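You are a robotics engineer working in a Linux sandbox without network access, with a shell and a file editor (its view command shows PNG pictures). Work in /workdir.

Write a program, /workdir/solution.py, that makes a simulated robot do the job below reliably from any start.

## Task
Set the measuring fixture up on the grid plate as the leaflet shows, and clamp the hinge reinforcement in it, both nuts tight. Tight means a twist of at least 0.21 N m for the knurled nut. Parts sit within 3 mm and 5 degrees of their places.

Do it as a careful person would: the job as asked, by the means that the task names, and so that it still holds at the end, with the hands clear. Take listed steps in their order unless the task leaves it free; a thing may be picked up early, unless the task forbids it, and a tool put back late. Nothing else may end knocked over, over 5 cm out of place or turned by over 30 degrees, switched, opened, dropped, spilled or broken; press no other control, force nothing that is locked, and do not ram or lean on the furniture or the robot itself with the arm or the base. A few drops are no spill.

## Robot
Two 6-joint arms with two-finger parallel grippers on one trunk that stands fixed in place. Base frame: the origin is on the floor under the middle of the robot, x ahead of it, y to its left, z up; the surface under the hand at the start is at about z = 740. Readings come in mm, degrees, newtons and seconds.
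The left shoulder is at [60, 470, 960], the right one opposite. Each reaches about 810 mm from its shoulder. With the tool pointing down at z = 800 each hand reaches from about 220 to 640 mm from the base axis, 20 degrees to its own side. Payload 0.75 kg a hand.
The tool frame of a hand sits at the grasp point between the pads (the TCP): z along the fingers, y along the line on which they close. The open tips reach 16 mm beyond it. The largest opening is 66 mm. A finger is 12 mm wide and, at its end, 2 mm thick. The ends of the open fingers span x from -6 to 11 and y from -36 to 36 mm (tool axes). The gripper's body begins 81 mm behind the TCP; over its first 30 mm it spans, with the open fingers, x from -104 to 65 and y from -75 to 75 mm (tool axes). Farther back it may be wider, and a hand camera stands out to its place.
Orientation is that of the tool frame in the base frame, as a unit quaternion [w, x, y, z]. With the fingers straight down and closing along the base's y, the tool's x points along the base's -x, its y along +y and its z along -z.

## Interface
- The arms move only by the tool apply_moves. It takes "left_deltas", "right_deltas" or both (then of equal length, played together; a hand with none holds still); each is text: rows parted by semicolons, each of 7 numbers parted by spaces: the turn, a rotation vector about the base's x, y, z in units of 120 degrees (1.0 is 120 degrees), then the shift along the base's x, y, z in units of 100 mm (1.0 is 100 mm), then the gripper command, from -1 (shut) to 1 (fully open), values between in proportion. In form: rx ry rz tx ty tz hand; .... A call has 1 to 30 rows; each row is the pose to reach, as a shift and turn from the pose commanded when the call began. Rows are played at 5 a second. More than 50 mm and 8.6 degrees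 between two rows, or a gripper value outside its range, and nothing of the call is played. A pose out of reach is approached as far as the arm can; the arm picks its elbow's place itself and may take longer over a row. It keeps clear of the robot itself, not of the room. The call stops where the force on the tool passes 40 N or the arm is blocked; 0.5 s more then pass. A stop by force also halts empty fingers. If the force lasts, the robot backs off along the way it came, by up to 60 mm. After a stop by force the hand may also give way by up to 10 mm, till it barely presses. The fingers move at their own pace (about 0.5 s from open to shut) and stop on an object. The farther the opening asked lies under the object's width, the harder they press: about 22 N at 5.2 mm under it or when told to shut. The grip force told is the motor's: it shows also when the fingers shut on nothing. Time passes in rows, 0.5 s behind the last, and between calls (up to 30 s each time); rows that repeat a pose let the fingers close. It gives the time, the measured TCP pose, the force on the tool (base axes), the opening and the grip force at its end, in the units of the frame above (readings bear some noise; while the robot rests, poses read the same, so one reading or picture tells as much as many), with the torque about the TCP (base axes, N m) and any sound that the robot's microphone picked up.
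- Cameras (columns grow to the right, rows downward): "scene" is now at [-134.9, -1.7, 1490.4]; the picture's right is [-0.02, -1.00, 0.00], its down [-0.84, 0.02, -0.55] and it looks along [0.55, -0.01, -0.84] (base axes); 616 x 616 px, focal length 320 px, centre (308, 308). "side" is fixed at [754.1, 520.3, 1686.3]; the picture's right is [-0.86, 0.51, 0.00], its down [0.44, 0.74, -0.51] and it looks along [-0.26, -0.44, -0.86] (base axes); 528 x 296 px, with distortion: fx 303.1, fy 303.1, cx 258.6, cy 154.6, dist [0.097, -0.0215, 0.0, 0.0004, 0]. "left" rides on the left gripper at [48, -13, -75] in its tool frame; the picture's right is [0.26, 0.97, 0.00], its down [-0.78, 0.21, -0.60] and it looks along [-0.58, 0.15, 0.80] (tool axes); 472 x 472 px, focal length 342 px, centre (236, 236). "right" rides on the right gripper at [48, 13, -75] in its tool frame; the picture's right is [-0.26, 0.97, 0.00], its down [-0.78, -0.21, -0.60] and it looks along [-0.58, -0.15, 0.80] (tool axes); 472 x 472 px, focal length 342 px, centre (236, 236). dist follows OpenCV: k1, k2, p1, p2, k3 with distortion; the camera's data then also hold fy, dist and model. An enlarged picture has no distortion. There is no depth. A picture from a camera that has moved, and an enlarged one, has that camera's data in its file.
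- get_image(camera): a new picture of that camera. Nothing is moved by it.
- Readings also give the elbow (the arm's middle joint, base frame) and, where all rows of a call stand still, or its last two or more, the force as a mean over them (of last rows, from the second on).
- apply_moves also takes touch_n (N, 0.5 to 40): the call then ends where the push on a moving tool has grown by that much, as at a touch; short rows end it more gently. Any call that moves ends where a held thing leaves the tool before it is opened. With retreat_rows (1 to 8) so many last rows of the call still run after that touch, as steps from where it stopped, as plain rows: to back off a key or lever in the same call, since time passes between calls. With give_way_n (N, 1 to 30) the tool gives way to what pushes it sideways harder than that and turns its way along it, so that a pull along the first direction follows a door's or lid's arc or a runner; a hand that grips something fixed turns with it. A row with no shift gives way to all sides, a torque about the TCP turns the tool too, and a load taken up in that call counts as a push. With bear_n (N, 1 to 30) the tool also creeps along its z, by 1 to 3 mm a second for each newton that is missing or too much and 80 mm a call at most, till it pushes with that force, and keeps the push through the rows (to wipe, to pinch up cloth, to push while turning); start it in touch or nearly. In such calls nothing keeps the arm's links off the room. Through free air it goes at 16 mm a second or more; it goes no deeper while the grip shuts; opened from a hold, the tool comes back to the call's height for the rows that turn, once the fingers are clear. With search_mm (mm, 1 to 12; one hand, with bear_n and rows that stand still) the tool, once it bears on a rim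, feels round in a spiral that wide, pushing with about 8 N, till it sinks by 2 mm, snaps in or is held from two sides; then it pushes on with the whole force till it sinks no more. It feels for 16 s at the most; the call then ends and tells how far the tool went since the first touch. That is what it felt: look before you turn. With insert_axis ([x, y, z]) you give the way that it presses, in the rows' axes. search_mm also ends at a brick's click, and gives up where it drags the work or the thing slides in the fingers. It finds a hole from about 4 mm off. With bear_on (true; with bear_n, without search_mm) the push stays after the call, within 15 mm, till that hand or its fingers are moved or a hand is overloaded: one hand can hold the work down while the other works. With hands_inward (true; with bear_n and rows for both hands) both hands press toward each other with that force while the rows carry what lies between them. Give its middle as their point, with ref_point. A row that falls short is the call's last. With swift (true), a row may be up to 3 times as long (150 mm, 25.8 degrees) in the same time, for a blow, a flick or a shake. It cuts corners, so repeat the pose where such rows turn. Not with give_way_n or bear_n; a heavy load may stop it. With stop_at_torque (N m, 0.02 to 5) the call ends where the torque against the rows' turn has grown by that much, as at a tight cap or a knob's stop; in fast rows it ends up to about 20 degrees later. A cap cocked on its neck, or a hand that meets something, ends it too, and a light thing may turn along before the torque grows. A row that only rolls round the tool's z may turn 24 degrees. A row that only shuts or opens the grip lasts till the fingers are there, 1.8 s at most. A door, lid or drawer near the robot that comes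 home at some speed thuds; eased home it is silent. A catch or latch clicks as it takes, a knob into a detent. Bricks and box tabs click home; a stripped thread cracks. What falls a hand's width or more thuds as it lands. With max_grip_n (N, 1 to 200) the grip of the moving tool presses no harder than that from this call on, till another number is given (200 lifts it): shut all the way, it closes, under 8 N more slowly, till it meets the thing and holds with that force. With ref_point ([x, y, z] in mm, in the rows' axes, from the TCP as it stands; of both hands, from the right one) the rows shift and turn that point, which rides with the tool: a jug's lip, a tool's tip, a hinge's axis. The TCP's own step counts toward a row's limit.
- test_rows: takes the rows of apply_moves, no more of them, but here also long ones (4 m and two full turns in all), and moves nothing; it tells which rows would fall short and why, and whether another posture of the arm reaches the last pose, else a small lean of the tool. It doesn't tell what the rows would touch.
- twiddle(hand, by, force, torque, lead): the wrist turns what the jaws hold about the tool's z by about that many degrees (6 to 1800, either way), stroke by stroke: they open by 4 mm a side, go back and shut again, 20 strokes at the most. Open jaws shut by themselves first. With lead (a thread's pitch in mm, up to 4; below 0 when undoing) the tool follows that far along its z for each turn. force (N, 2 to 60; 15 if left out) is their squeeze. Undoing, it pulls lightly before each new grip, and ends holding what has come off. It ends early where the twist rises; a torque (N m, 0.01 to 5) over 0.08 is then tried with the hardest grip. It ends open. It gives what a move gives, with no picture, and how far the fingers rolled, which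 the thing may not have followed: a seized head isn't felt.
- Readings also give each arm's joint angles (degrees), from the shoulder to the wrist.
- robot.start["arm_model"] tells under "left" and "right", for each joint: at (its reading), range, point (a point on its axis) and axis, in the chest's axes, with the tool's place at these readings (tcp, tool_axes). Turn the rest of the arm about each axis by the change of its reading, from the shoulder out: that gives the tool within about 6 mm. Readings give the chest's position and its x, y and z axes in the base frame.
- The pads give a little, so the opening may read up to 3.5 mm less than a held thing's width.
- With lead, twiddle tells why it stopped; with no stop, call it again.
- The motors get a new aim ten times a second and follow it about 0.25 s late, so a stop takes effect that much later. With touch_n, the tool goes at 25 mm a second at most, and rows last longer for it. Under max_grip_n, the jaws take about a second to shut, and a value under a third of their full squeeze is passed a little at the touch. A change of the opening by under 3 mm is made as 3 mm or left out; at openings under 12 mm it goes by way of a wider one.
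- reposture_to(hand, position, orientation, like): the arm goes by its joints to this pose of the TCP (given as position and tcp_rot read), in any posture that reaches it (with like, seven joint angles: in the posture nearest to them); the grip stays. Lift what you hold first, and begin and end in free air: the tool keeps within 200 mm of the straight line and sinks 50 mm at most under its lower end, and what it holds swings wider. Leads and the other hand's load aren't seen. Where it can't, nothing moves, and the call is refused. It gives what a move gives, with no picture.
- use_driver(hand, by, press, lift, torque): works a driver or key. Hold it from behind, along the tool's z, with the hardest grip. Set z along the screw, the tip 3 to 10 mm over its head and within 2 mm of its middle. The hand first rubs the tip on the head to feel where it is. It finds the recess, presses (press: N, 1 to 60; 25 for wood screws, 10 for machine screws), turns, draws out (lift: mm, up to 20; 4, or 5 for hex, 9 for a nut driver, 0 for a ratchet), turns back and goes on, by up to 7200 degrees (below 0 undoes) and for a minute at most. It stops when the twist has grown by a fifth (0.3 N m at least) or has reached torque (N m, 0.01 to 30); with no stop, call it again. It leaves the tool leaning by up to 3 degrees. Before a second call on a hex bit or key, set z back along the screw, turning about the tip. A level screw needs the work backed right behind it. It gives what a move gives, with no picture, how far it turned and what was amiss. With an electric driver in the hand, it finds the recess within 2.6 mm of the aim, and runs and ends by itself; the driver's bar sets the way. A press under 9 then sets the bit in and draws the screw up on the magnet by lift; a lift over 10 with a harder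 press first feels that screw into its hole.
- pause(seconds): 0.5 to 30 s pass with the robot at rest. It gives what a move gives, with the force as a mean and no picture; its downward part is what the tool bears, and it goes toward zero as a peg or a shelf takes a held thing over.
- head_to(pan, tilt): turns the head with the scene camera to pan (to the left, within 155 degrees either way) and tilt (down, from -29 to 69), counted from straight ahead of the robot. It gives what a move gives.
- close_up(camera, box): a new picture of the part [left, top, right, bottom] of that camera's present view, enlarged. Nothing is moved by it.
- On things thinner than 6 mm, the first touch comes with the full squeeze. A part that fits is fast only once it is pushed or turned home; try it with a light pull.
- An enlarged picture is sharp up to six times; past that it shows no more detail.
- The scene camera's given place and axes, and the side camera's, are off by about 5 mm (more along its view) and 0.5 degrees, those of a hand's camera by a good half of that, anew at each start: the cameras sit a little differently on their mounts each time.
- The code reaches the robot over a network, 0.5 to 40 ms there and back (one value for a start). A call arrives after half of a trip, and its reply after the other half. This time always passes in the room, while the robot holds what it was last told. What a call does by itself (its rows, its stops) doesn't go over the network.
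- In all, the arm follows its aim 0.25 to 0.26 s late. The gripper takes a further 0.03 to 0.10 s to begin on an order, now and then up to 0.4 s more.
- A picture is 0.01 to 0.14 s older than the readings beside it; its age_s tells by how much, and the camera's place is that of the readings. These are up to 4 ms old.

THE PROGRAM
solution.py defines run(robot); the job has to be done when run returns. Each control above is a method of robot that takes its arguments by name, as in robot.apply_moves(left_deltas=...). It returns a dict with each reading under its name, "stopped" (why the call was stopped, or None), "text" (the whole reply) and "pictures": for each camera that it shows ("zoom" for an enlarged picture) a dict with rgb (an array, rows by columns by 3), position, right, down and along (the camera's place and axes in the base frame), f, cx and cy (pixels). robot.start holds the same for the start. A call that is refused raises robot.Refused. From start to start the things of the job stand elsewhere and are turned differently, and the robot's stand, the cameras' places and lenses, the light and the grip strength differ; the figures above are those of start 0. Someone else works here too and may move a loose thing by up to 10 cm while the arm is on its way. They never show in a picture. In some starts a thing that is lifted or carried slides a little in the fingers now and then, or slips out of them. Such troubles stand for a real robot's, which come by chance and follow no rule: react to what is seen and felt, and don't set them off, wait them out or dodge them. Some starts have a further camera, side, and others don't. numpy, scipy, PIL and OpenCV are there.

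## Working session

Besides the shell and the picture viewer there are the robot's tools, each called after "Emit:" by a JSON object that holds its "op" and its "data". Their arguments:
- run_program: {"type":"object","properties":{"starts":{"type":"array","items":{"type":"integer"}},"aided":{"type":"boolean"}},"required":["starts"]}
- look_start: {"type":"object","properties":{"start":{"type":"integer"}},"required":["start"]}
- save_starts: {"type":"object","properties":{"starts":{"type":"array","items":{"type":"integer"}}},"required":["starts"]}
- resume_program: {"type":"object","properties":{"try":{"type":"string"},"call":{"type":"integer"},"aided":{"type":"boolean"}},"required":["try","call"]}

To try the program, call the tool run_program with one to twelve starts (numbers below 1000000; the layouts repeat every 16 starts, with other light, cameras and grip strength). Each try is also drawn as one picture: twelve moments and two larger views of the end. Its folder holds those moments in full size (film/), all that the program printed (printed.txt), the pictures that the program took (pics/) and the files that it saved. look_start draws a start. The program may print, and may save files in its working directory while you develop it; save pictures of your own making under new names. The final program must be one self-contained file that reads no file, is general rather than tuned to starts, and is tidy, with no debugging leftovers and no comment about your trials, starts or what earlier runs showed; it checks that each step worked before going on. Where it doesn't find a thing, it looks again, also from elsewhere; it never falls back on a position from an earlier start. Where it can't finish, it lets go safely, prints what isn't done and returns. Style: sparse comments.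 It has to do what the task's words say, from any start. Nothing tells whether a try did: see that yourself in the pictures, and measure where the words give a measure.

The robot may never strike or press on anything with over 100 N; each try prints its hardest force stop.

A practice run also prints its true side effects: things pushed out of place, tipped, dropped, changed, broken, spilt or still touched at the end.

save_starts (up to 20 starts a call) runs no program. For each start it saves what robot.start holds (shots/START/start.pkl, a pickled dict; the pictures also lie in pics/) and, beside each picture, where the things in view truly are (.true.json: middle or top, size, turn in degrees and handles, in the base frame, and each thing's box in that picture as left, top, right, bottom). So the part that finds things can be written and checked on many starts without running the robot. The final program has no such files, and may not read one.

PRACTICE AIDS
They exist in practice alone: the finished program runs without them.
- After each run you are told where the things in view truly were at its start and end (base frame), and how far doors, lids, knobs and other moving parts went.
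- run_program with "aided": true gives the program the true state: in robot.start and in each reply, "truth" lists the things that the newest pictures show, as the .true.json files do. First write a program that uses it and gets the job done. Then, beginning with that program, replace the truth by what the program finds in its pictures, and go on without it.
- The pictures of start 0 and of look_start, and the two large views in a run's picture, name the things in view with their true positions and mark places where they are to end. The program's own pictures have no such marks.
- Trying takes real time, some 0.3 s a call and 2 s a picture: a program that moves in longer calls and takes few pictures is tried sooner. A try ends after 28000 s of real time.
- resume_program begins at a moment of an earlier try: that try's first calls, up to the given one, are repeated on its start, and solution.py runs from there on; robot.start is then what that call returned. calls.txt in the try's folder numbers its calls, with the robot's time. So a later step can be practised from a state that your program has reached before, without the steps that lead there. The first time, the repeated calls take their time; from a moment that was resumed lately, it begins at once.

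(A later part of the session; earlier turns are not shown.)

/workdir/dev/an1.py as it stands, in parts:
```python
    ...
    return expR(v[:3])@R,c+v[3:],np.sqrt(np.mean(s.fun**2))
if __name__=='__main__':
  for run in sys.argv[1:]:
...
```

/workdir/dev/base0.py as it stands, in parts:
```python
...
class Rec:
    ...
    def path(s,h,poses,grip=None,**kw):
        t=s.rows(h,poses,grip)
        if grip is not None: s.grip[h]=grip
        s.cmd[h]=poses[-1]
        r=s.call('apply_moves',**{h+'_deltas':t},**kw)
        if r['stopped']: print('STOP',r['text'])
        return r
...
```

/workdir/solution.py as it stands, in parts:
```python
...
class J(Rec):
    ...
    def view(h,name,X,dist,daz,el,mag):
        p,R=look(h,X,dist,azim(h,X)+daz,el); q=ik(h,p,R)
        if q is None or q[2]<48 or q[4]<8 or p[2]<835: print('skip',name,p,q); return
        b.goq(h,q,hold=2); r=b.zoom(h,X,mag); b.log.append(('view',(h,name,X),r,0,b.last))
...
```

Emit:
{"op": "run_program", "data": {"starts": [0]}}

```text
start 0: the program ran to its end; ended at 126 s after 93 calls; force stops 0; side effects: none; picture: runs/005_start0/film.png
truly, at the start (base frame, mm): short gold column middle [726.0, 355.0, 762.0], turned 174.0 degrees; locating pin middle [376.0, 129.0, 757.0], turned -74.0 degrees; short gold column middle [688.0, 270.0, 762.0], turned 30.0 degrees; rest pad middle [588.0, 386.0, 750.0], turned 179.0 degrees; tall blue column middle [542.0, 159.0, 772.0], turned -159.0 degrees; locating pin middle [432.0, 390.0, 757.0], turned -25.0 degrees; tall blue column middle [518.0, 214.0, 772.0], turned -121.0 degrees; rest pad middle [413.0, 14.0, 750.0], turned 127.0 degrees; reference sphere middle [281.0, 221.0, 776.0], turned -102.0 degrees; reference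 sphere middle [278.0, 139.0, 776.0], turned -32.0 degrees; hinge reinforcement middle [580.0, -472.0, 755.0], turned 84.0 degrees; short black spacer middle [392.0, -200.0, 761.0], turned -140.0 degrees; clamp finger middle [463.0, -251.0, 745.0], turned 115.0 degrees; long white spacer middle [283.0, -97.0, 771.0], turned -120.0 degrees; clamp finger middle [721.0, -328.0, 745.0], turned -61.0 degrees; knurled nut middle [484.0, -372.0, 748.0], turned 100.0 degrees
truly, at the end (base frame, mm): short gold column middle [726.0, 355.0, 762.0], turned 174.0 degrees; locating pin middle [376.0, 129.0, 757.0], turned -74.0 degrees; short gold column middle [688.0, 270.0, 762.0], turned 30.0 degrees; rest pad middle [588.0, 386.0, 750.0], turned 179.0 degrees; tall blue column middle [542.0, 159.0, 772.0], turned -159.0 degrees; locating pin middle [432.0, 390.0, 757.0], turned -25.0 degrees; tall blue column middle [518.0, 214.0, 772.0], turned -121.0 degrees; rest pad middle [413.0, 14.0, 750.0], turned 127.0 degrees; reference sphere middle [281.0, 221.0, 776.0], turned -102.0 degrees; reference sphere middle [278.0, 139.0, 776.0], turned -32.0 degrees; hinge reinforcement middle [580.0, -472.0, 755.0], turned 84.0 degrees; short black spacer middle [392.0, -200.0, 761.0], turned -140.0 degrees; clamp finger middle [463.0, -251.0, 745.0], turned 115.0 degrees; long white spacer middle [283.0, -97.0, 771.0], turned -120.0 degrees; clamp finger middle [721.0, -328.0, 745.0], turned -61.0 degrees; knurled nut middle [484.0, -372.0, 748.0], turned 100.0 degrees
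skip gold [515.87 324.71 822.81] [ 17.69  22.51 116.03  -0.19   8.07 -14.64]
skip pad [296.61 164.19 814.23] [  52.29   12.76  136.72 -179.4     2.89  164.58]
skip pin [246.77 268.3  821.23] [  47.23   -2.91  159.19 -179.75    9.68  164.96]
skip studL [446.52 178.93 850.01] [ 36.99  18.92 117.67  -0.32   5.01 -14.5 ]
skip black [ 246.35 -318.32  831.82] [  39.18  -12.59  164.02 -179.07    2.83  164.28]
skip white [ 202.61 -231.28  838.86] [ 59.17  -7.79 154.49  -0.42   4.9  -14.39]
skip nut [ 301.14 -414.16  818.82] [  13.07   -6.58  163.28 -179.69    8.1   164.9 ]
skip finger [ 298.07 -340.51  815.82] [  28.57   -2.09  158.85 -179.72    8.16  164.92]
skip studR [ 440.94 -210.15  860.01] [ 34.31  14.4  122.56  -0.36   4.65 -14.47]
skip hinge [ 383.07 -471.14  829.57] [  -0.18    1.36  148.12 -177.83    0.89  163.02]
```

```bash
cd /workdir; cat > dev/sheet.py <<'EOF'
import sys,pickle,cv2,numpy as np
L=pickle.load(open(sys.argv[1]+'/log.pkl','rb'))
V=[(k,r['pictures']['zoom']['rgb']) for n,k,r,t,c in L if n=='view']
a,b=int(sys.argv[2]),int(sys.argv[3]); V=V[a:b]; cols=4
M=np.zeros((((len(V)+cols-1)//cols)*472,cols*472,3),np.uint8)
for i,(k,im) in enumerate(V):
    im=np.ascontiguousarray(im[::-1,::-1]); im=(255*(im/255.)**.75).astype(np.uint8); cv2.putText(im,f'{i+a} {k[1]}',(5,20),0,.7,(255,255,0),2)
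    M[i//cols*472:i//cols*472+472,i%cols*472:i%cols*472+472]=im
cv2.imwrite(sys.argv[4],M[...,::-1]); print(len(V))
EOF
python3 dev/sheet.py runs/005_start0 0 19 tmp/a.png; python3 dev/sheet.py runs/005_start0 19 40 tmp/b.png
```

```text
19
12
```

View /workdir/tmp/a.png

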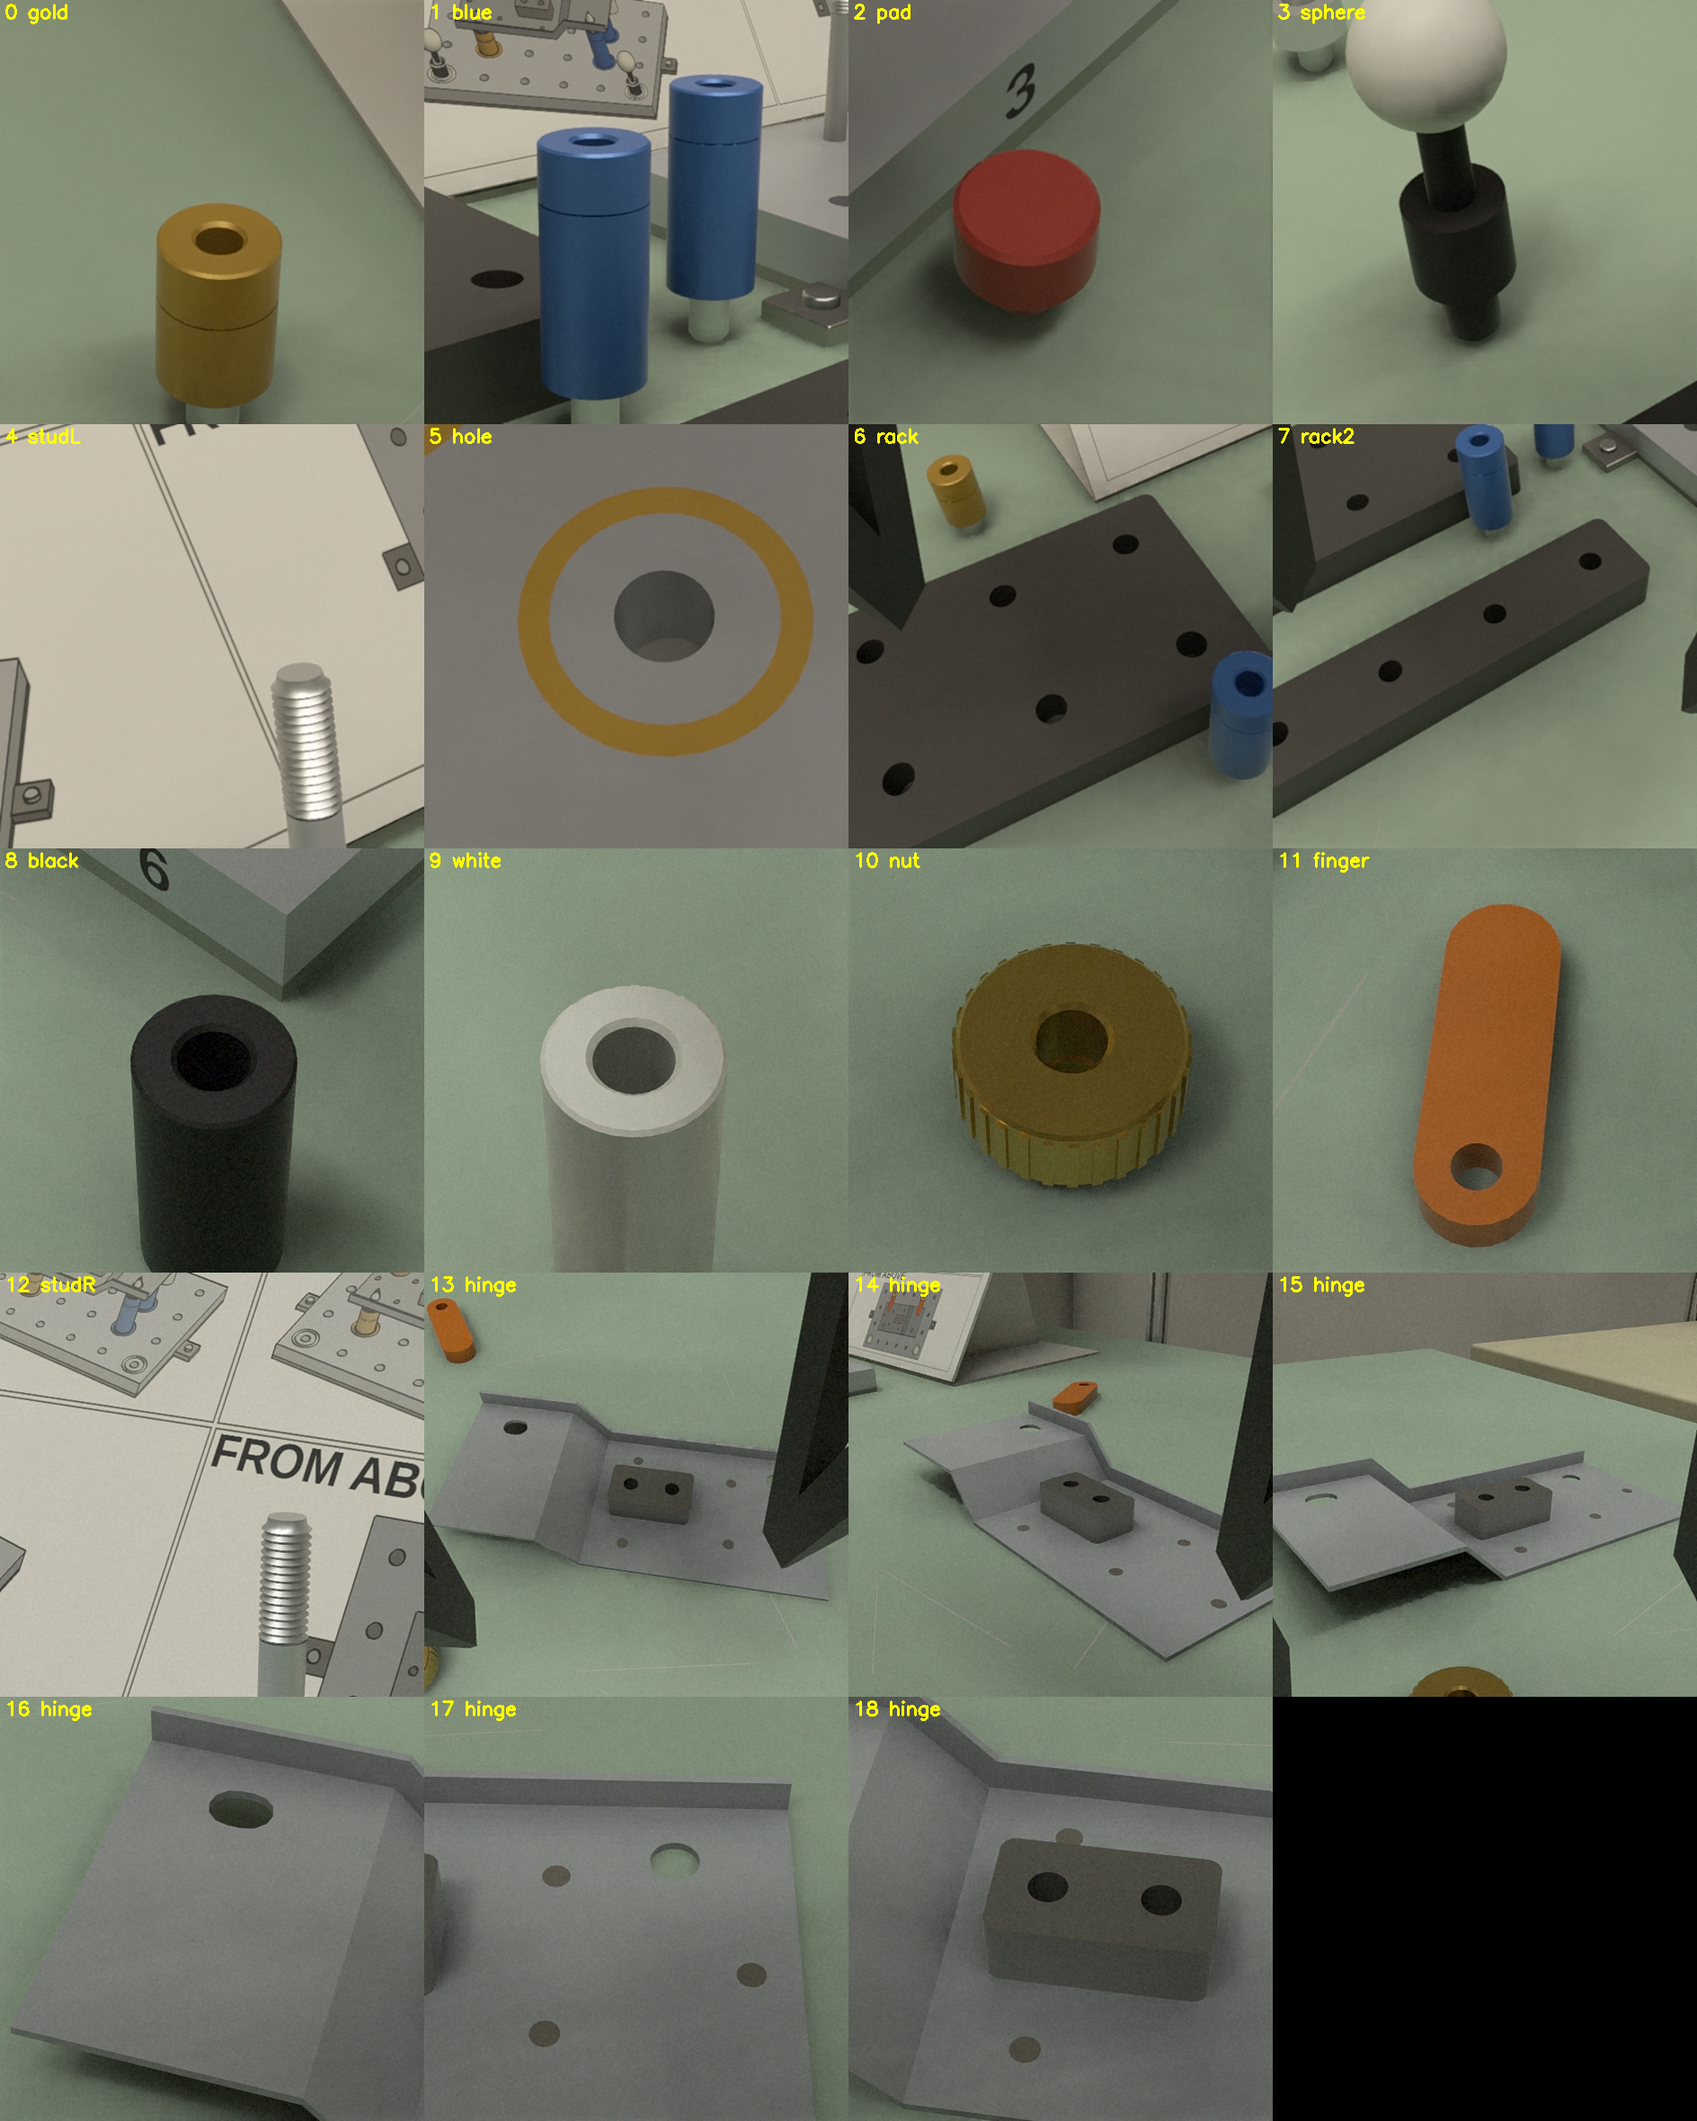

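View /workdir/tmp/b.png

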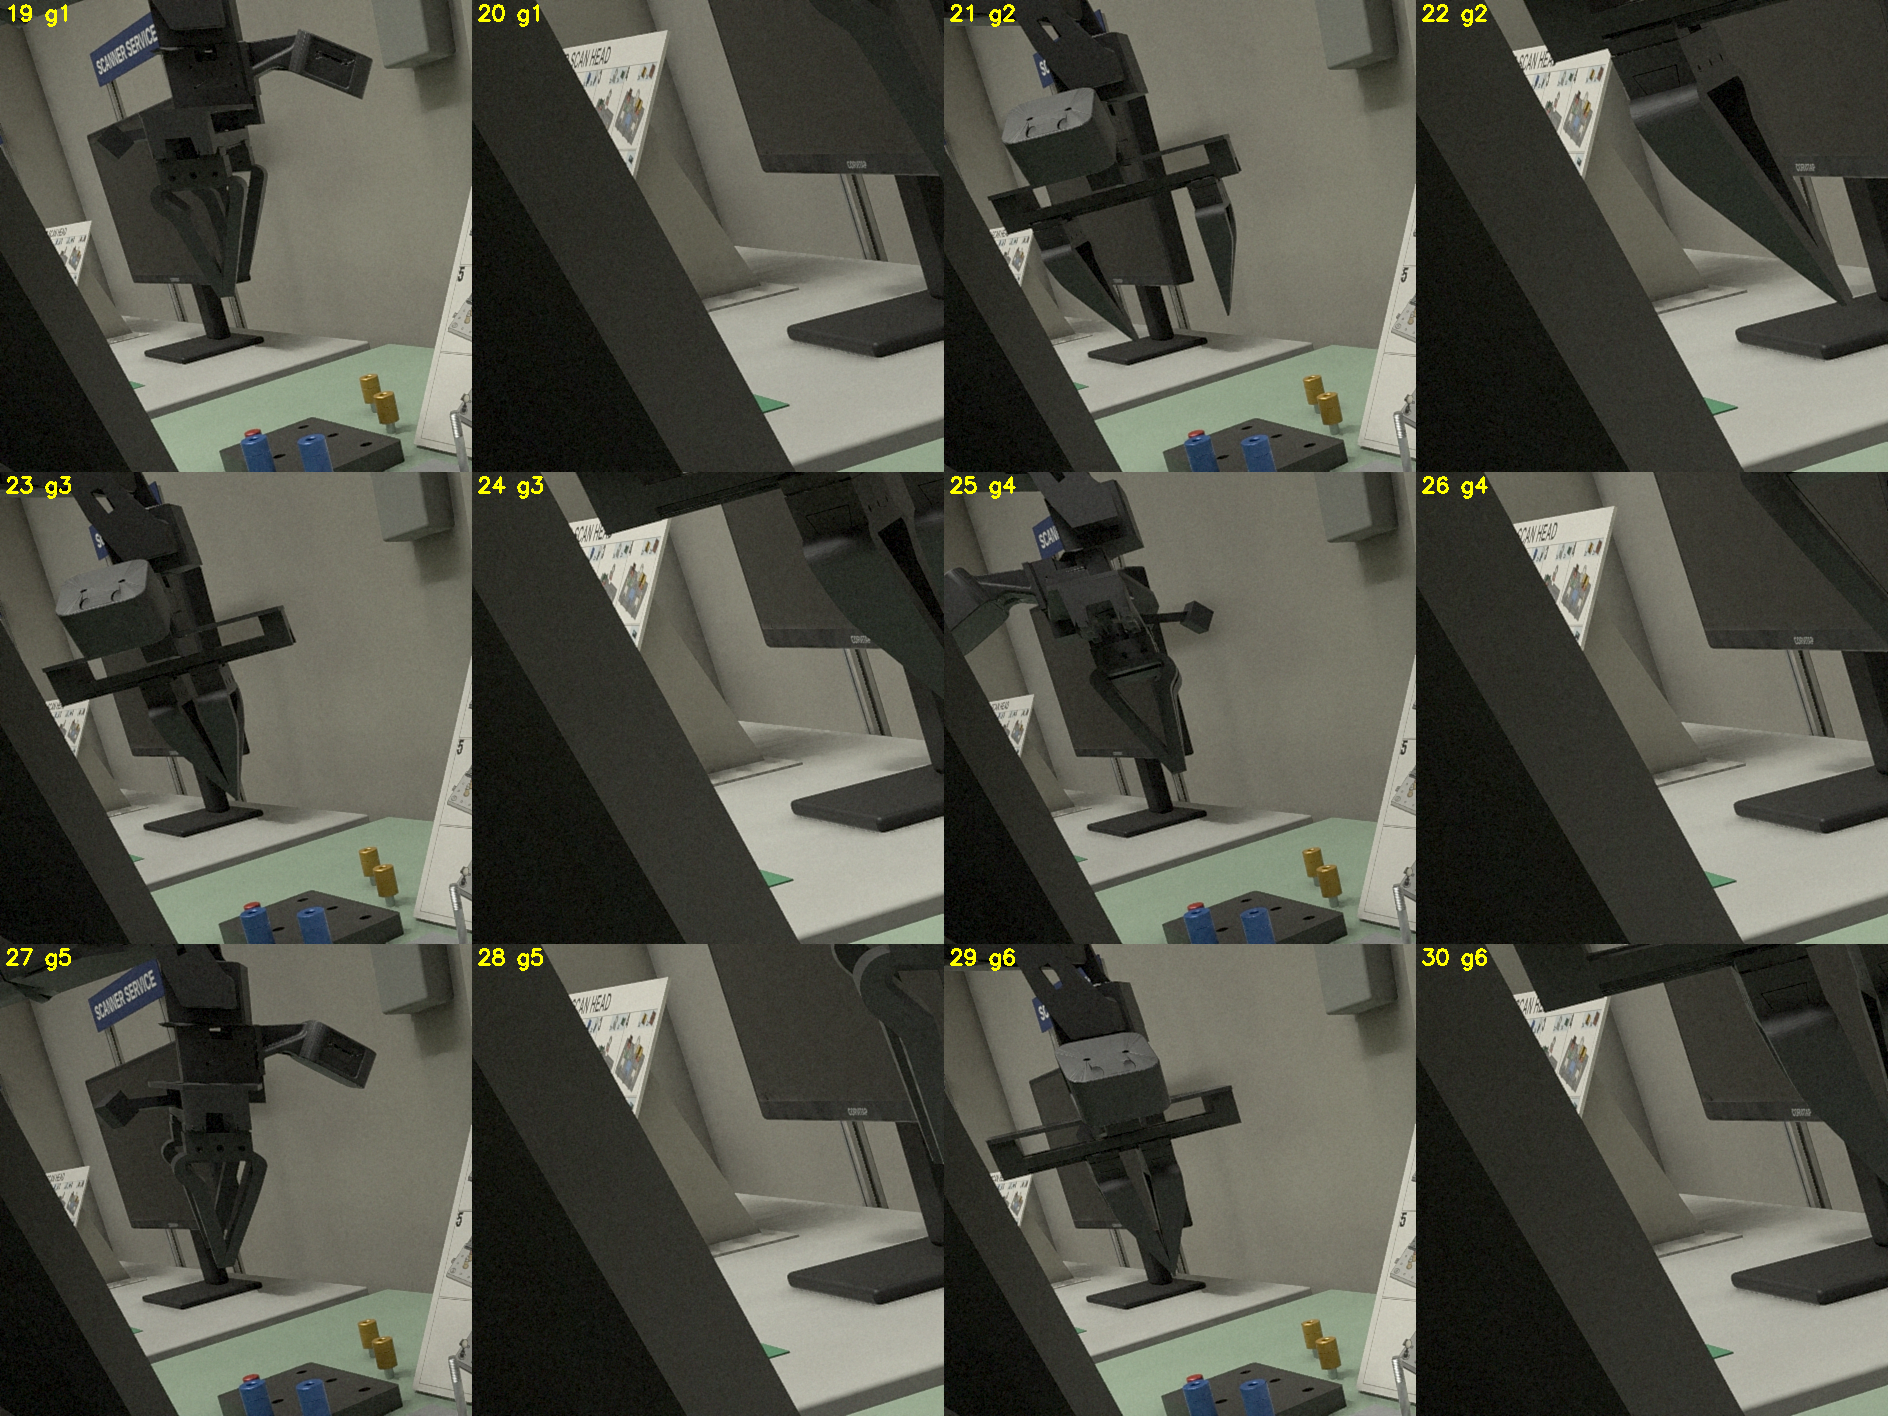

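```bash
cd /workdir; mkdir -p src; cat > src/a_core.py <<'EOF'
"""Sets up the measuring fixture on the grid plate and clamps the hinge reinforcement in it."""
import itertools
from dataclasses import dataclass

import cv2
import numpy as np
from scipy.optimize import least_squares
from scipy.spatial.transform import Rotation

cv2.setNumThreads(1)

# ---------------------------------------------------------------- geometry (mm, degrees)

UP = np.array([0.0, 0.0, 1.0])
DOWN = np.diag([-1.0, 1.0, -1.0])
TABLE = 740.0


def rx(deg):
    c, s = np.cos(np.radians(deg)), np.sin(np.radians(deg))
    return np.array([[1, 0, 0], [0, c, -s], [0, s, c]])


def ry(deg):
    c, s = np.cos(np.radians(deg)), np.sin(np.radians(deg))
    return np.array([[c, 0, s], [0, 1, 0], [-s, 0, c]])


def rz(deg):
    c, s = np.cos(np.radians(deg)), np.sin(np.radians(deg))
    return np.array([[c, -s, 0], [s, c, 0], [0, 0, 1]])


def turn(vector):
    return cv2.Rodrigues(np.radians(np.asarray(vector, float)))[0]


def turn_of(R):
    return Rotation.from_matrix(R).as_rotvec(degrees=True)


def norm(v):
    return np.linalg.norm(v, axis=-1)


def unit(v):
    return v / np.maximum(norm(v), 1e-9)[..., None]


def wrap(deg):
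    return (deg + 180) % 360 - 180


def heading(v):
    return np.degrees(np.arctan2(v[1], v[0]))


def between(a, b):
    """The shortest turn that takes direction a to direction b."""
    axis = np.cross(a, b)
    return turn(unit(axis) * np.degrees(np.arctan2(norm(axis), a @ b)))


def orthonormal(M):
    u, _, v = np.linalg.svd(M)
    return u @ v


class Pose:
    def __init__(self, p=(0, 0, 0), R=None):
        self.p = np.array(p, float)
        self.R = np.eye(3) if R is None else R

    def __mul__(self, other):
        return Pose(self.p + self.R @ other.p, self.R @ other.R)

    def __call__(self, points):
        return np.asarray(points, float) @ self.R.T + self.p

    def inv(self):
        return Pose(-self.R.T @ self.p, self.R.T)

    def local(self, points):
        return (np.asarray(points, float) - self.p) @ self.R

    def shifted(self, by):
        return Pose(self.p + by, self.R)

    def raised(self, by):
        return Pose(self.p + UP * by, self.R)

    def turned(self, R, about):
        return Pose(about + R @ (self.p - about), R @ self.R)

    def nudged(self, v):
        """Moved by a shift v[:3] and a turn v[3:], both in its own axes."""
        return self * Pose(v[:3], turn(v[3:]))

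    @property
    def yaw(self):
        return heading(self.R[:, 0])

    @property
    def lean(self):
        return np.degrees(np.arccos(np.clip(self.R[2, 2], -1, 1)))


# ---------------------------------------------------------------- the arms' kinematics

SIDE = {"left": 1.0, "right": -1.0}
SHOULDER = {h: np.array([60.0, 470.0 * s, 960.0]) for h, s in SIDE.items()}
UPPER_ARM, FOREARM, HAND = np.array([59.55, 0.0, 300.0]), 300.0, 199.74
FLANGE = np.array([[0.0, 0, 1], [0, 1, 0], [-1, 0, 0]])
CAMERA = {h: Pose([48.0, -12.6 * s, -74.6],
                  orthonormal(np.array([[0.2561 * s, -0.776, -0.5764],
                                        [0.9666, 0.206 * s, 0.1524 * s],
                                        [0.0, -0.5962, 0.8028]])))
          for h, s in SIDE.items()}


def chain(hand, q):
    """The tool's pose, and a point on each joint's axis with that axis."""
    s, base = SIDE[hand], SHOULDER[hand]
    R1 = rz(-s * q[0])
    R2 = R1 @ ry(q[1])
    R3 = R2 @ ry(q[2] - 90)
    R4 = R3 @ rx(-s * q[3])
    R5 = R4 @ ry(q[4])
    elbow = base + R2 @ UPPER_ARM
    wrist = elbow + FOREARM * R3[:, 0]
    tool = Pose(wrist + HAND * R5[:, 0], R5 @ rx(-s * q[5]) @ FLANGE)
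    axes = np.array([-s * UP, R1[:, 1], R1[:, 1], -s * R3[:, 0], R4[:, 1], -s * R5[:, 0]])
    return tool, np.array([base, base, elbow, elbow, wrist, wrist]), axes


def fk(hand, q):
    return chain(hand, q)[0]


def ik(hand, pose):
    """Joint angles with the elbow up and the wrist bent down, or None out of reach."""
    s = SIDE[hand]
    w = pose.p - HAND * pose.R[:, 2] - SHOULDER[hand]
    a, offset = norm(UPPER_ARM), np.arctan2(UPPER_ARM[0], UPPER_ARM[2])
    c = (w @ w - a * a - FOREARM ** 2) / (2 * a * FOREARM)
    if abs(c) > 1:
        return None
    bend = np.arccos(c)
    inner = np.arctan2(FOREARM * np.sin(bend), a + FOREARM * c)
    q2, q3 = np.degrees([np.arctan2(np.hypot(w[0], w[1]), w[2]) - inner - offset, bend + offset])
    M = (rz(heading(w)) @ ry(q2 + q3 - 90)).T @ pose.R @ FLANGE.T
    q4, q5, q6 = np.degrees([np.arctan2(M[1, 0], -M[2, 0]), np.arccos(np.clip(M[0, 0], -1, 1)),
                             np.arctan2(M[0, 1], M[0, 2])])
    return np.array([-s * heading(w), q2, q3, -s * q4, q5, -s * q6])


def jacobian(hand, q):
    """Shift (mm) and turn (degrees) of the tool for one degree of each joint."""
    tool, points, axes = chain(hand, q)
    return np.vstack([np.radians(np.cross(axes, tool.p - points)).T, axes.T])


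def gravity_torques(hand, q):
    tool, points, axes = chain(hand, q)
    base, elbow, wrist = points[0], points[2], points[4]
    x, z = tool.R[:, 0], tool.R[:, 2]
    centres = np.array([base + 0.73 * (elbow - base), elbow + 0.35 * (wrist - elbow),
                        elbow + 0.84 * (wrist - elbow), wrist + 47 * z,
                        wrist + 95 * z - 34 * x, wrist + 150 * z])
    masses = np.array([0.79, 0.32, 0.41, 0.115, 0.42, 0.17])
    carried = np.array([1, 2, 3, 4, 5, 5])[None, :] >= np.arange(6)[:, None]
    levers = ((centres[None] - points[:, None]) * (carried * masses)[..., None]).sum(1)
    return (np.cross(levers, -0.00981 * UP) * axes).sum(1)


def read_pose(reply, hand):
    w, x, y, z = reply[hand + "_tcp_rot"]
    return Pose(reply[hand + "_position"], Rotation.from_quat([x, y, z, w]).as_matrix())


def read_joints(reply, hand):
    """The joint readings, sharpened by the finer reading of the tool's place."""
    q = np.delete(np.array(reply[hand + "_joint angles"], float), 2)
    seen, have = read_pose(reply, hand), fk(hand, q)
    miss = np.r_[seen.p - have.p, turn_of(seen.R @ have.R.T)]
    weights = 1 / np.array([0.1, 0.1, 0.1, 0.05, 0.05, 0.05])
    A = np.vstack([jacobian(hand, q) * weights[:, None], np.eye(6) / 0.05])
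    return q + np.linalg.lstsq(A, np.r_[miss * weights, np.zeros(6)], rcond=None)[0]


def tool_axes(azimuth, tilt):
    """Fingers down, then tipped by tilt toward the azimuth; they close level."""
    return rz(azimuth) @ ry(-tilt) @ DOWN


def azimuth_from(hand, point):
    return heading(np.asarray(point) - SHOULDER[hand])


# ---------------------------------------------------------------- pictures

class View:
    """A picture with the pose of its camera (x right, y down, z along)."""

    def __init__(self, picture):
        self.rgb = np.asarray(picture["rgb"])[..., :3]
        self.f = float(picture["f"])
        self.centre = np.array([picture["cx"], picture["cy"]], float) - 0.5
        self.size = np.array(self.rgb.shape[1::-1])
        axes = np.column_stack([picture["right"], picture["down"], picture["along"]])
        self.pose = Pose(picture["position"], orthonormal(axes))

    def project(self, points, pose=None):
        X = (pose or self.pose).local(points)
        return self.centre + self.f * X[..., :2] / np.maximum(X[..., 2:], 1.0)

    def rays(self, uv):
        xy = (np.asarray(uv, float) - self.centre) / self.f
        return np.concatenate([xy, np.ones_like(xy[..., :1])], -1) @ self.pose.R.T

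    def on_level(self, uv, z):
        d = self.rays(uv)
        return self.pose.p + d * ((z - self.pose.p[2]) / np.minimum(d[..., 2], -1e-6))[..., None]

    def inside(self, uv, margin=0):
        return ((uv >= margin) & (uv <= self.size - 1 - margin)).all(-1)


def sample(image, uv):
    flat = np.asarray(uv, np.float32).reshape(-1, uv.shape[-2], 2)
    values = cv2.remap(image, flat, None, cv2.INTER_LINEAR, borderMode=cv2.BORDER_REPLICATE)
    return values.reshape(uv.shape[:-1] + image.shape[2:])
EOF
cat > src/b_plate.py <<'EOF'


# ---------------------------------------------------------------- the plate as a calibration target

PLATE_TOP = 760.0
# In the plate's frame x points away from the robot; GRID[row, column], from the near left hole.
GRID = np.array([[[50.0 * i - 75, 125 - 50.0 * j, 0] for j in range(6)] for i in range(4)])
HOLES = GRID.reshape(-1, 3)
RINGS = {"gold": GRID[1:3, 1], "blue": GRID[1:3, 4], "white": GRID[0, [0, 5]]}


def dark_spots(view, largest):
    grey = cv2.GaussianBlur(view.rgb.max(2).astype(np.float32), (0, 0), 0.7)
    ground = cv2.morphologyEx(grey, cv2.MORPH_CLOSE, np.ones((largest, largest), np.uint8))
    _, _, stats, centres = cv2.connectedComponentsWithStats((grey < 0.7 * ground).astype(np.uint8))
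    w, h, area = stats[:, 2], stats[:, 3], stats[:, 4]
    keep = (area > 6) & (area > 0.55 * w * h) & (np.maximum(w, h) <= largest)
    return centres[keep]


def measure_holes(view, holes):
    """Centres of the round dark holes that show near these places: (which, pixels)."""
    grey = view.rgb.astype(np.float32).mean(2)
    angles, radii = np.arange(24) * np.pi / 12, np.arange(2.5, 7.6, 0.125)
    spokes = np.column_stack([np.cos(angles), np.sin(angles), 0 * angles])
    basis = spokes + UP
    centres = np.array(holes, float)
    for _ in range(3):
        uv = view.project(centres[:, None, None] + spokes[:, None] * radii[:, None])
        values = sample(grey, uv)
        rise = cv2.GaussianBlur(np.diff(values).reshape(-1, len(radii) - 1), (13, 1), 2)
        rise = np.maximum(rise, 0).reshape(len(centres), len(angles), -1) ** 3 + 1e-9
        rims = rise @ (radii[1:] - 0.0625) / rise.sum(2)
        fit = rims @ np.linalg.pinv(basis).T
        centres[:, :2] += fit[:, :2]
    good = (view.inside(uv).all((1, 2)) & ((rims - fit @ basis.T).std(1) < 0.25)
            & (abs(fit[:, 2] - 5.1) < 0.7)
            & (values[..., :8].mean((1, 2)) < 0.8 * values[..., -6:].mean((1, 2))))
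    return good, view.project(centres)


def resect(view, points, uv, spread=(30, 10)):
    """Sets the view's pose from known points; returns their misses in pixels."""
    start, prior = view.pose, np.repeat(spread, 3)

    def misses(v):
        return np.r_[(view.project(points, start.nudged(v)) - uv).ravel(), 0.1 * v / prior]

    fit = least_squares(misses, np.zeros(6), loss="soft_l1", f_scale=0.3, x_scale=prior, max_nfev=40)
    view.pose = start.nudged(fit.x)
    return norm(fit.fun[:-6].reshape(-1, 2))


def ring_marks(view, plate):
    """How well the printed gold and blue rings show where this plate pose puts them."""
    angles = np.arange(12) * np.pi / 6
    circle = np.column_stack([np.cos(angles), np.sin(angles), 0 * angles])
    image = np.log(view.rgb.astype(np.float32) + 8)
    warmth, total = image[..., 0] - image[..., 2], 0.0
    for name, sign in (("gold", 1), ("blue", -1)):
        on, off = (view.project(plate(RINGS[name][:, None] + r * circle)) for r in (13.8, 19))
        step = sign * (sample(warmth, on) - sample(warmth, off)) * view.inside(off)
        total += np.clip(np.median(step, axis=1) / 0.3, -1, 1).sum()
    return total


def match_grid(view, near, yaws, reach, largest):
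    """The plate pose, within reach of near, that best explains the dark spots of a view."""
    spots = view.on_level(dark_spots(view, largest), PLATE_TOP)
    spots = spots[norm(spots - near) < reach + 160]
    if len(spots) < 6:
        return None, 0
    found = []
    for yaw in yaws:
        grid = HOLES @ rz(yaw).T
        votes = (spots[:, None] - grid).reshape(-1, 3)[:, :2]
        votes = votes[norm(votes - near[:2]) < reach]
        if len(votes):
            support = np.exp(-((votes[:, None] - votes) ** 2).sum(2) / 49).sum(1)
            found += [(support[k], yaw, votes[k]) for k in np.argsort(-support)[:40]]
    best, best_score, tried = None, 0, []
    for support, yaw, xy in sorted(found, key=lambda item: -item[0]):
        if support > best_score - 8 and all(norm(xy - other) > 20 for other in tried):
            tried.append(xy)
            plate = Pose([*xy, PLATE_TOP], rz(yaw))
            score = support + 2 * ring_marks(view, plate)
            if score > best_score:
                best, best_score = plate, score
    return best, best_score


def sight_plate(view, plate, largest=31, rough=False):
    """Corrects the view's pose by the plate's holes; returns the holes used, or None."""
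    before, holes = view.pose, plate(HOLES)
    if rough:
        seen, _ = match_grid(view, plate.p, plate.yaw + np.arange(-12, 13, 2), 70, largest)
        if seen is None:
            return None
        view.pose = plate * seen.inv() * view.pose
    spots = dark_spots(view, largest)
    for gate in (12, 7, 3) if rough else (4,):
        gaps = norm(holes[:, None] - view.on_level(spots, PLATE_TOP)) if len(spots) else np.full((24, 1), 99)
        near = gaps.min(1) < gate
        if near.sum() >= 5:
            resect(view, holes[near], spots[gaps.argmin(1)[near]], (10, 3))
    good, uv = measure_holes(view, holes)
    if good.sum() >= 6:
        good[good] = resect(view, holes[good], uv[good]) < 0.5
    if good.sum() >= 6 and np.linalg.svd(holes[good] - holes[good].mean(0))[1][1] > 35:
        resect(view, holes[good], uv[good])
        return good
    view.pose = before
    return None


def pose_information(view, points):
    """Square root of the information that these points give on a nudge of the view's pose."""
    at = view.project(points)
    J = np.array([(view.project(points, view.pose.nudged(0.01 * e)) - at).ravel() for e in np.eye(6)]).T / 0.01
    covariance = np.linalg.inv(J.T @ J / 0.08 ** 2) + np.diag([0.25] * 3 + [0.05] * 3) ** 2
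    return np.linalg.cholesky(np.linalg.inv(covariance)).T


class Calibration:
    """Joint zero errors, flex and camera mounts of both arms, fitted with the plate's place."""

    PRIOR = np.array([1.0, 0.7, 0.7, 2.5, 2.5, 2.5] + [2.0] * 3 + [0.3] * 3 + [0.05, 0.1, 0.4, 0.4])

    def __init__(self, plate):
        self.first_plate = self.plate = plate
        self.values = {h: np.zeros(16) for h in SIDE}
        self.shift = np.zeros(3)
        self.sightings = []

    def true_joints(self, hand, q, values=None, torques=None):
        v = self.values[hand] if values is None else values
        torques = gravity_torques(hand, q) if torques is None else torques
        return q + v[:6] + np.r_[0, v[12:], 0] * torques

    def tool(self, hand, q):
        return fk(hand, self.true_joints(hand, q))

    def mount(self, hand, values=None):
        return CAMERA[hand].nudged((self.values[hand] if values is None else values)[6:12])

    def joints(self, hand, pose):
        """The readings at which the tool truly stands at this pose."""
        q = ik(hand, pose)
        return None if q is None else q - (self.true_joints(hand, q - self.values[hand][:6])
                                           - (q - self.values[hand][:6]))

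    def add(self, hand, q, view, holes):
        self.sightings.append((hand, q, gravity_torques(hand, q), self.plate.inv() * view.pose,
                               pose_information(view, self.plate(HOLES[holes]))))

    def placed_plate(self, shift):
        return Pose(self.first_plate.p + [shift[0], shift[1], 0], rz(shift[2]) @ self.first_plate.R)

    def solve(self, plate_free=True):
        """Gauss-Newton with soft rejection of odd sightings; returns each sighting's miss."""
        def miss(sighting, values, shift):
            hand, q, torques, seen, weight = sighting
            camera = fk(hand, self.true_joints(hand, q, values, torques)) * self.mount(hand, values)
            error = (self.placed_plate(shift) * seen).inv() * camera
            return weight @ np.r_[error.p, np.degrees(cv2.Rodrigues(error.R)[0].ravel())]

        prior = np.r_[self.PRIOR, self.PRIOR, 15, 15, 1.0]
        free = np.arange(35 if plate_free else 32)
        for _ in range(4):
            x = np.r_[self.values["left"], self.values["right"], self.shift]
            H, g, sizes = np.diag(prior ** -2), x / prior ** 2, []
            for s in self.sightings:
                own = np.r_[np.arange(16) + (0 if s[0] == "left" else 16), 32, 33, 34]
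                r = miss(s, x[own][:16], x[32:])
                J = np.array([miss(s, y[:16], y[16:]) - r for y in x[own] + 0.01 * np.eye(19)]).T / 0.01
                sizes.append(norm(r))
                weight = min(1.0, 5 / max(sizes[-1], 1e-6))
                H[np.ix_(own, own)] += weight * J.T @ J
                g[own] += weight * J.T @ r
            step = np.linalg.solve(H[np.ix_(free, free)], g[free])
            x[free] -= step
            self.values, self.shift = {"left": x[:16], "right": x[16:32]}, x[32:]
            if abs(step / prior[free]).max() < 0.02:
                break
        self.plate = self.placed_plate(self.shift)
        return np.array(sizes)
EOF
cat > dev/lib.py <<'EOF'
import glob,os,pickle,sys
_here=os.path.dirname(os.path.abspath(__file__))
exec(compile(''.join(open(f).read() for f in sorted(glob.glob(_here+'/../src/*.py'))),'all_src','exec'))
np.set_printoptions(precision=2, suppress=True, linewidth=200)
def save(name,rgb): cv2.imwrite('/workdir/tmp/'+name,np.ascontiguousarray(rgb[...,::-1]))
def grid(ims,cols):
    h=max(i.shape[0] for i in ims);w=max(i.shape[1] for i in ims)
    M=np.zeros((((len(ims)+cols-1)//cols)*h,cols*w,3),np.uint8)
    for k,i in enumerate(ims): M[k//cols*h:k//cols*h+i.shape[0],k%cols*w:k%cols*w+i.shape[1]]=i
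    return M
EOF
cat > dev/cal5.py <<'EOF'
from lib import *
import time
L=pickle.load(open('/workdir/runs/005_start0/log.pkl','rb'))
z=View([r['pictures']['zoom'] for n,k,r,t,c in L if n=='close_up'][0])
t=time.time()
pl,s=match_grid(z,np.array([530,0,760.]),np.arange(-12,13,1),300,31); print(pl.p,pl.yaw,s,time.time()-t)
cal=Calibration(pl)
for n,k,r,t,c in L:
    if n=='apply_moves': last=r
    if n=='get_image':
        h=k['camera']; v=View(r['pictures'][h]); q=read_joints(last,h); v.pose=cal.tool(h,q)*cal.mount(h)
        t=time.time(); g=sight_plate(v,cal.plate,41,True)
        if g is None: print('none'); continue
        cal.add(h,q,v,g); print(h,g.sum(),cal.solve()[-1].round(1),round(time.time()-t,2),end='; ')
print(cal.solve(),cal.values,cal.plate.p,cal.plate.yaw)
p0=z.pose; g=sight_plate(z,cal.plate,31,True); print(g.sum(),z.pose.p-p0.p,turn_of(z.pose.R@p0.R.T))
V=[]
for n,k,r,t,c in L:
    if n=='view':
        v=View(r['pictures']['zoom']); v.pose=cal.tool(k[0],read_joints(c,k[0]))*cal.mount(k[0]); v.name=k[1]; v.X=np.array(k[2],float); v.tools={h:cal.tool(h,read_joints(c,h)) for h in SIDE}; V.append(v)
pickle.dump((cal,V,z),open('/workdir/tmp/cal5.pkl','wb'))
EOF
cd dev; python3 cal5.py
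```

```text
[532.88 -20.65 760.  ] 0.0 28.186029460885173 1.8825063705444336
left 16 0.9 0.05; left 11 0.5 0.05; left 17 0.7 0.05; none
left 11 0.9 0.05; none
left 19 1.2 0.05; right 17 0.6 0.06; right 15 0.5 0.07; right 13 1.1 0.06; right 7 1.5 0.07; right 8 1.6 0.07; none
right 18 1.2 0.07; left 8 73.4 0.14; none
[ 4.12  3.86  2.76  4.95  2.92  0.81  0.87  1.17  1.9   1.38  1.38 73.36] {'left': array([-0.22, -0.66,  0.38,  1.75, -2.05,  0.52,  0.55, -1.69, -2.14, -0.32, -0.16, -0.14, -0.09,  0.38,  0.62,  0.02]), 'right': array([ 0.17,  0.35, -0.15, -0.52,  0.78, -1.87, -1.74,  1.03,  0.47, -0.46,  0.06,  0.06, -0.02, -0.06,  0.01, -0.06])} [528.95 -30.3  760.  ] -0.14315490688122598
22 [-4.53 -1.66  0.38] [-0.56 -0.01 -0.07]
```

```bash
cd /workdir/dev; sed -i 's/if g is None: print/if g is None or g.sum()<9: print/' cal5.py; python3 cal5.py; cat > meas1.py <<'EOF'
from lib import *
cal,V,z=pickle.load(open('/workdir/tmp/cal5.pkl','rb'))
def rect(v,o,ex,ey,w,h,s=8,step=5,gam=.7):
    xs=np.arange(w[0]*s,w[1]*s)/s; ys=np.arange(h[1]*s,h[0]*s,-1)/s
    P=o+xs[None,:,None]*ex+ys[:,None,None]*ey
    im=sample(v.rgb,v.project(P)); im=(255*(im/255.)**gam).astype(np.uint8).copy()
    for x in range(int(np.ceil(w[0]/step))*step,int(w[1]),step):
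        c=int((x-w[0])*s); im[::4,c]=(255,255,0); cv2.putText(im,str(x),(c+1,im.shape[0]-3),0,.33,(255,0,0),1)
    for y in range(int(np.ceil(h[0]/step))*step,int(h[1]),step):
        r=min(int((h[1]-y)*s),im.shape[0]-1); im[r,::4]=(255,255,0); cv2.putText(im,str(y),(0,r-2),0,.33,(255,0,0),1)
    return im
def side(v,X,w,h,s=8,step=5):
    d=np.r_[X[:2]-v.pose.p[:2],0]; d/=norm(d); return rect(v,np.r_[X[:2],0],np.cross(d,UP),UP,w,h,s,step)
def top(v,X,zz,w,h,s=8,yaw=0,step=5): return rect(v,np.r_[X[:2],zz],rz(yaw)@[0,-1,0],rz(yaw)@[1,0,0],w,h,s,step)
if __name__=='__main__':
    P=cal.plate
    ims=[side(V[1],np.array([542,159.]),(-18,18),(735,810)),side(V[3],V[3].X,(-18,18),(735,810)),side(V[4],P(GRID[3,1]),(-18,18),(790,865)),side(V[12],P(GRID[3,4]),(-18,18),(790,865)),side(V[0],V[0].X,(-18,18),(735,810))]
    a=grid(ims,5)
    ims=[top(V[5],P(GRID[1,1]),760,(-18,18),(-18,18)),top(V[0],V[0].X,784,(-18,18),(-18,18)),top(V[8],V[8].X,782,(-18,18),(-18,18)),top(V[9],V[9].X,802,(-18,18),(-18,18)),top(V[10],V[10].X,756,(-18,18),(-18,18)),side(V[2],V[2].X,(-18,18),(735,771)),top(V[2],V[2].X,760,(-18,18),(-18,18)),side(V[10],V[10].X,(-18,18),(730,766))]
    save('a.png',np.vstack([a,grid(ims,5)]))
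EOF
python3 meas1.py
```

```text
[532.88 -20.65 760.  ] 0.0 28.186029460885173 1.9028923511505127
left 16 0.9 0.05; left 11 0.5 0.05; left 17 0.7 0.05; none
left 11 0.9 0.05; none
left 19 1.2 0.05; right 17 0.6 0.06; right 15 0.5 0.07; right 13 1.1 0.06; none
none
none
right 18 0.7 0.07; none
none
[1.6  0.6  0.84 0.79 1.19 1.25 0.63 1.12 0.74] {'left': array([-0.06, -0.34,  0.17,  1.83, -1.76,  0.33,  1.44, -1.46, -3.07, -0.08, -0.06, -0.09,  0.  ,  0.03,  0.01, -0.09]), 'right': array([-0.25, -0.15,  0.07, -0.54,  0.7 , -1.99, -1.86,  0.28,  0.82, -0.44,  0.11,  0.09,  0.  , -0.  ,  0.  ,  0.05])} [530.84 -34.98 760.  ] -0.4447544031937972
22 [-2.49 -2.83  0.4 ] [-0.56 -0.   -0.37]
```

View /workdir/tmp/a.png

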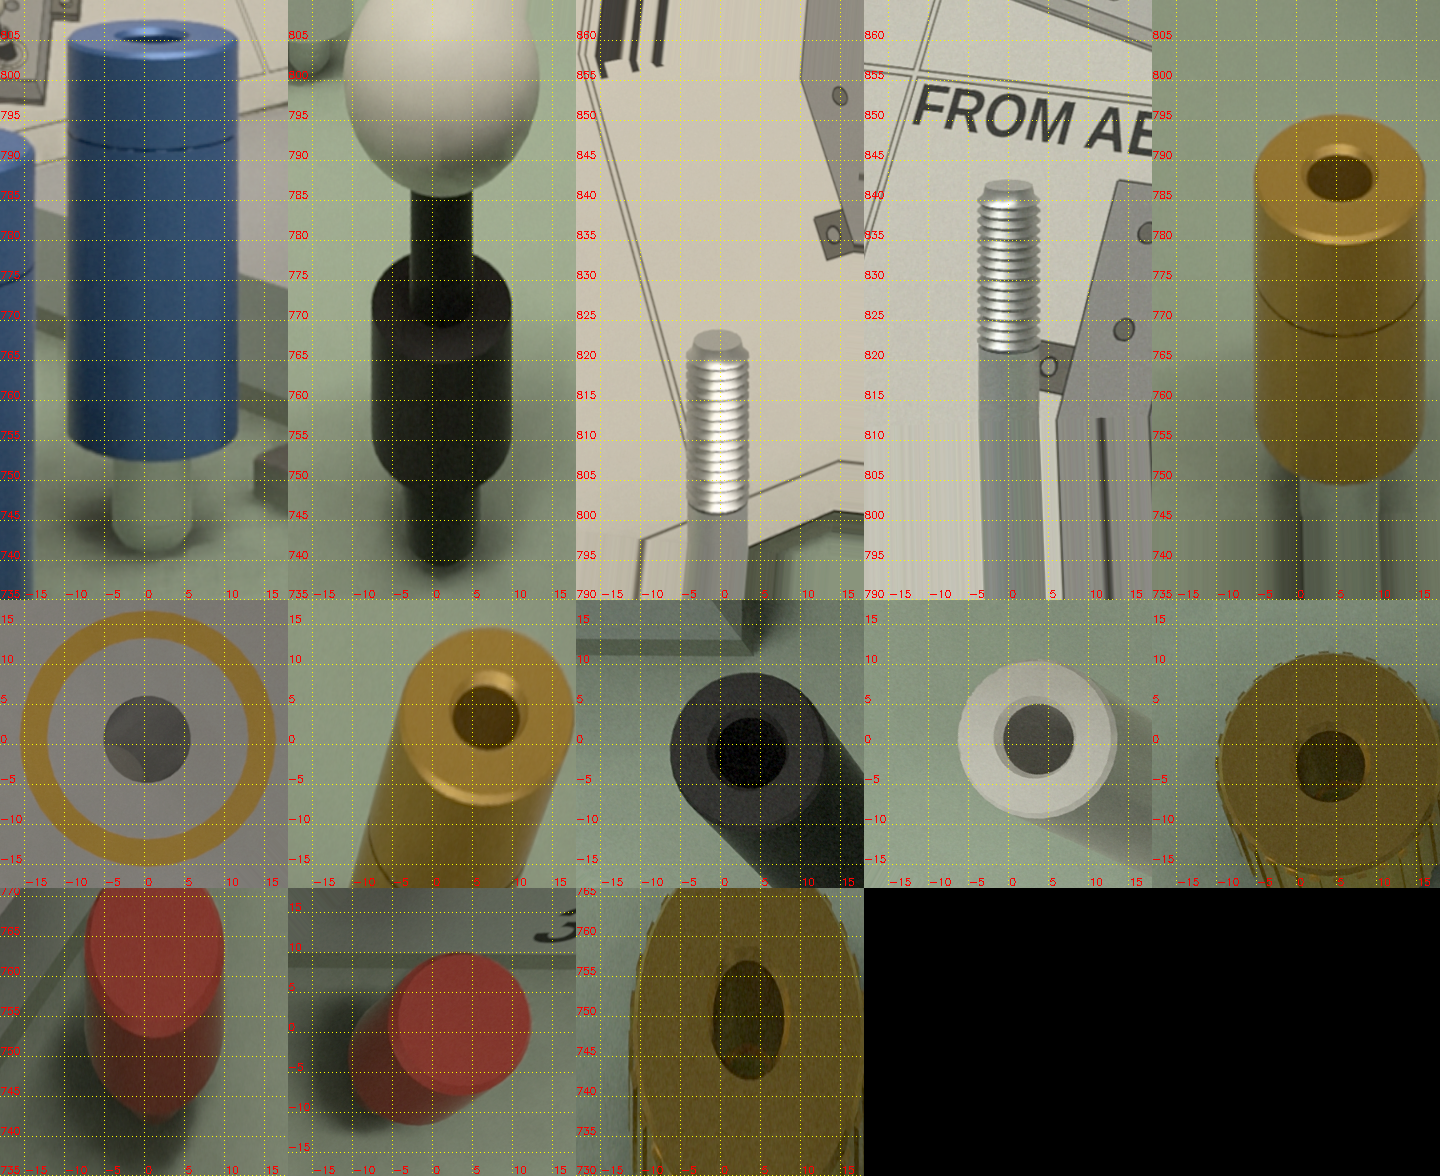

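```bash
cd /workdir/dev; cat > meas2.py <<'EOF'
from meas1 import *
P=cal.plate
H=np.array([580.5,-475.]); yaw=84-90
a=[top(V[k],H,zz,(-110,110),(-50,50),4,yaw,10) for k,zz in ((13,742),(13,762),(14,742),(14,762),(15,742),(15,762))]
b=[top(V[16],H,762,(-105,-45),(-5,50),8,yaw),top(V[17],H,742,(45,105),(-5,50),8,yaw),top(V[18],H,758,(-20,45),(-27,28),8,yaw)]
f=top(V[11],np.array([463,-254.]),750,(-18,18),(-40,40),5.5,25)
A=grid(a,2); B=np.hstack(b+[f]); w=max(A.shape[1],B.shape[1])
save('a.png',np.vstack([np.pad(A,((0,0),(0,w-A.shape[1]),(0,0))),np.pad(B,((0,0),(0,w-B.shape[1]),(0,0)))]))
EOF
python3 meas2.py
```

```text
(no output)
```

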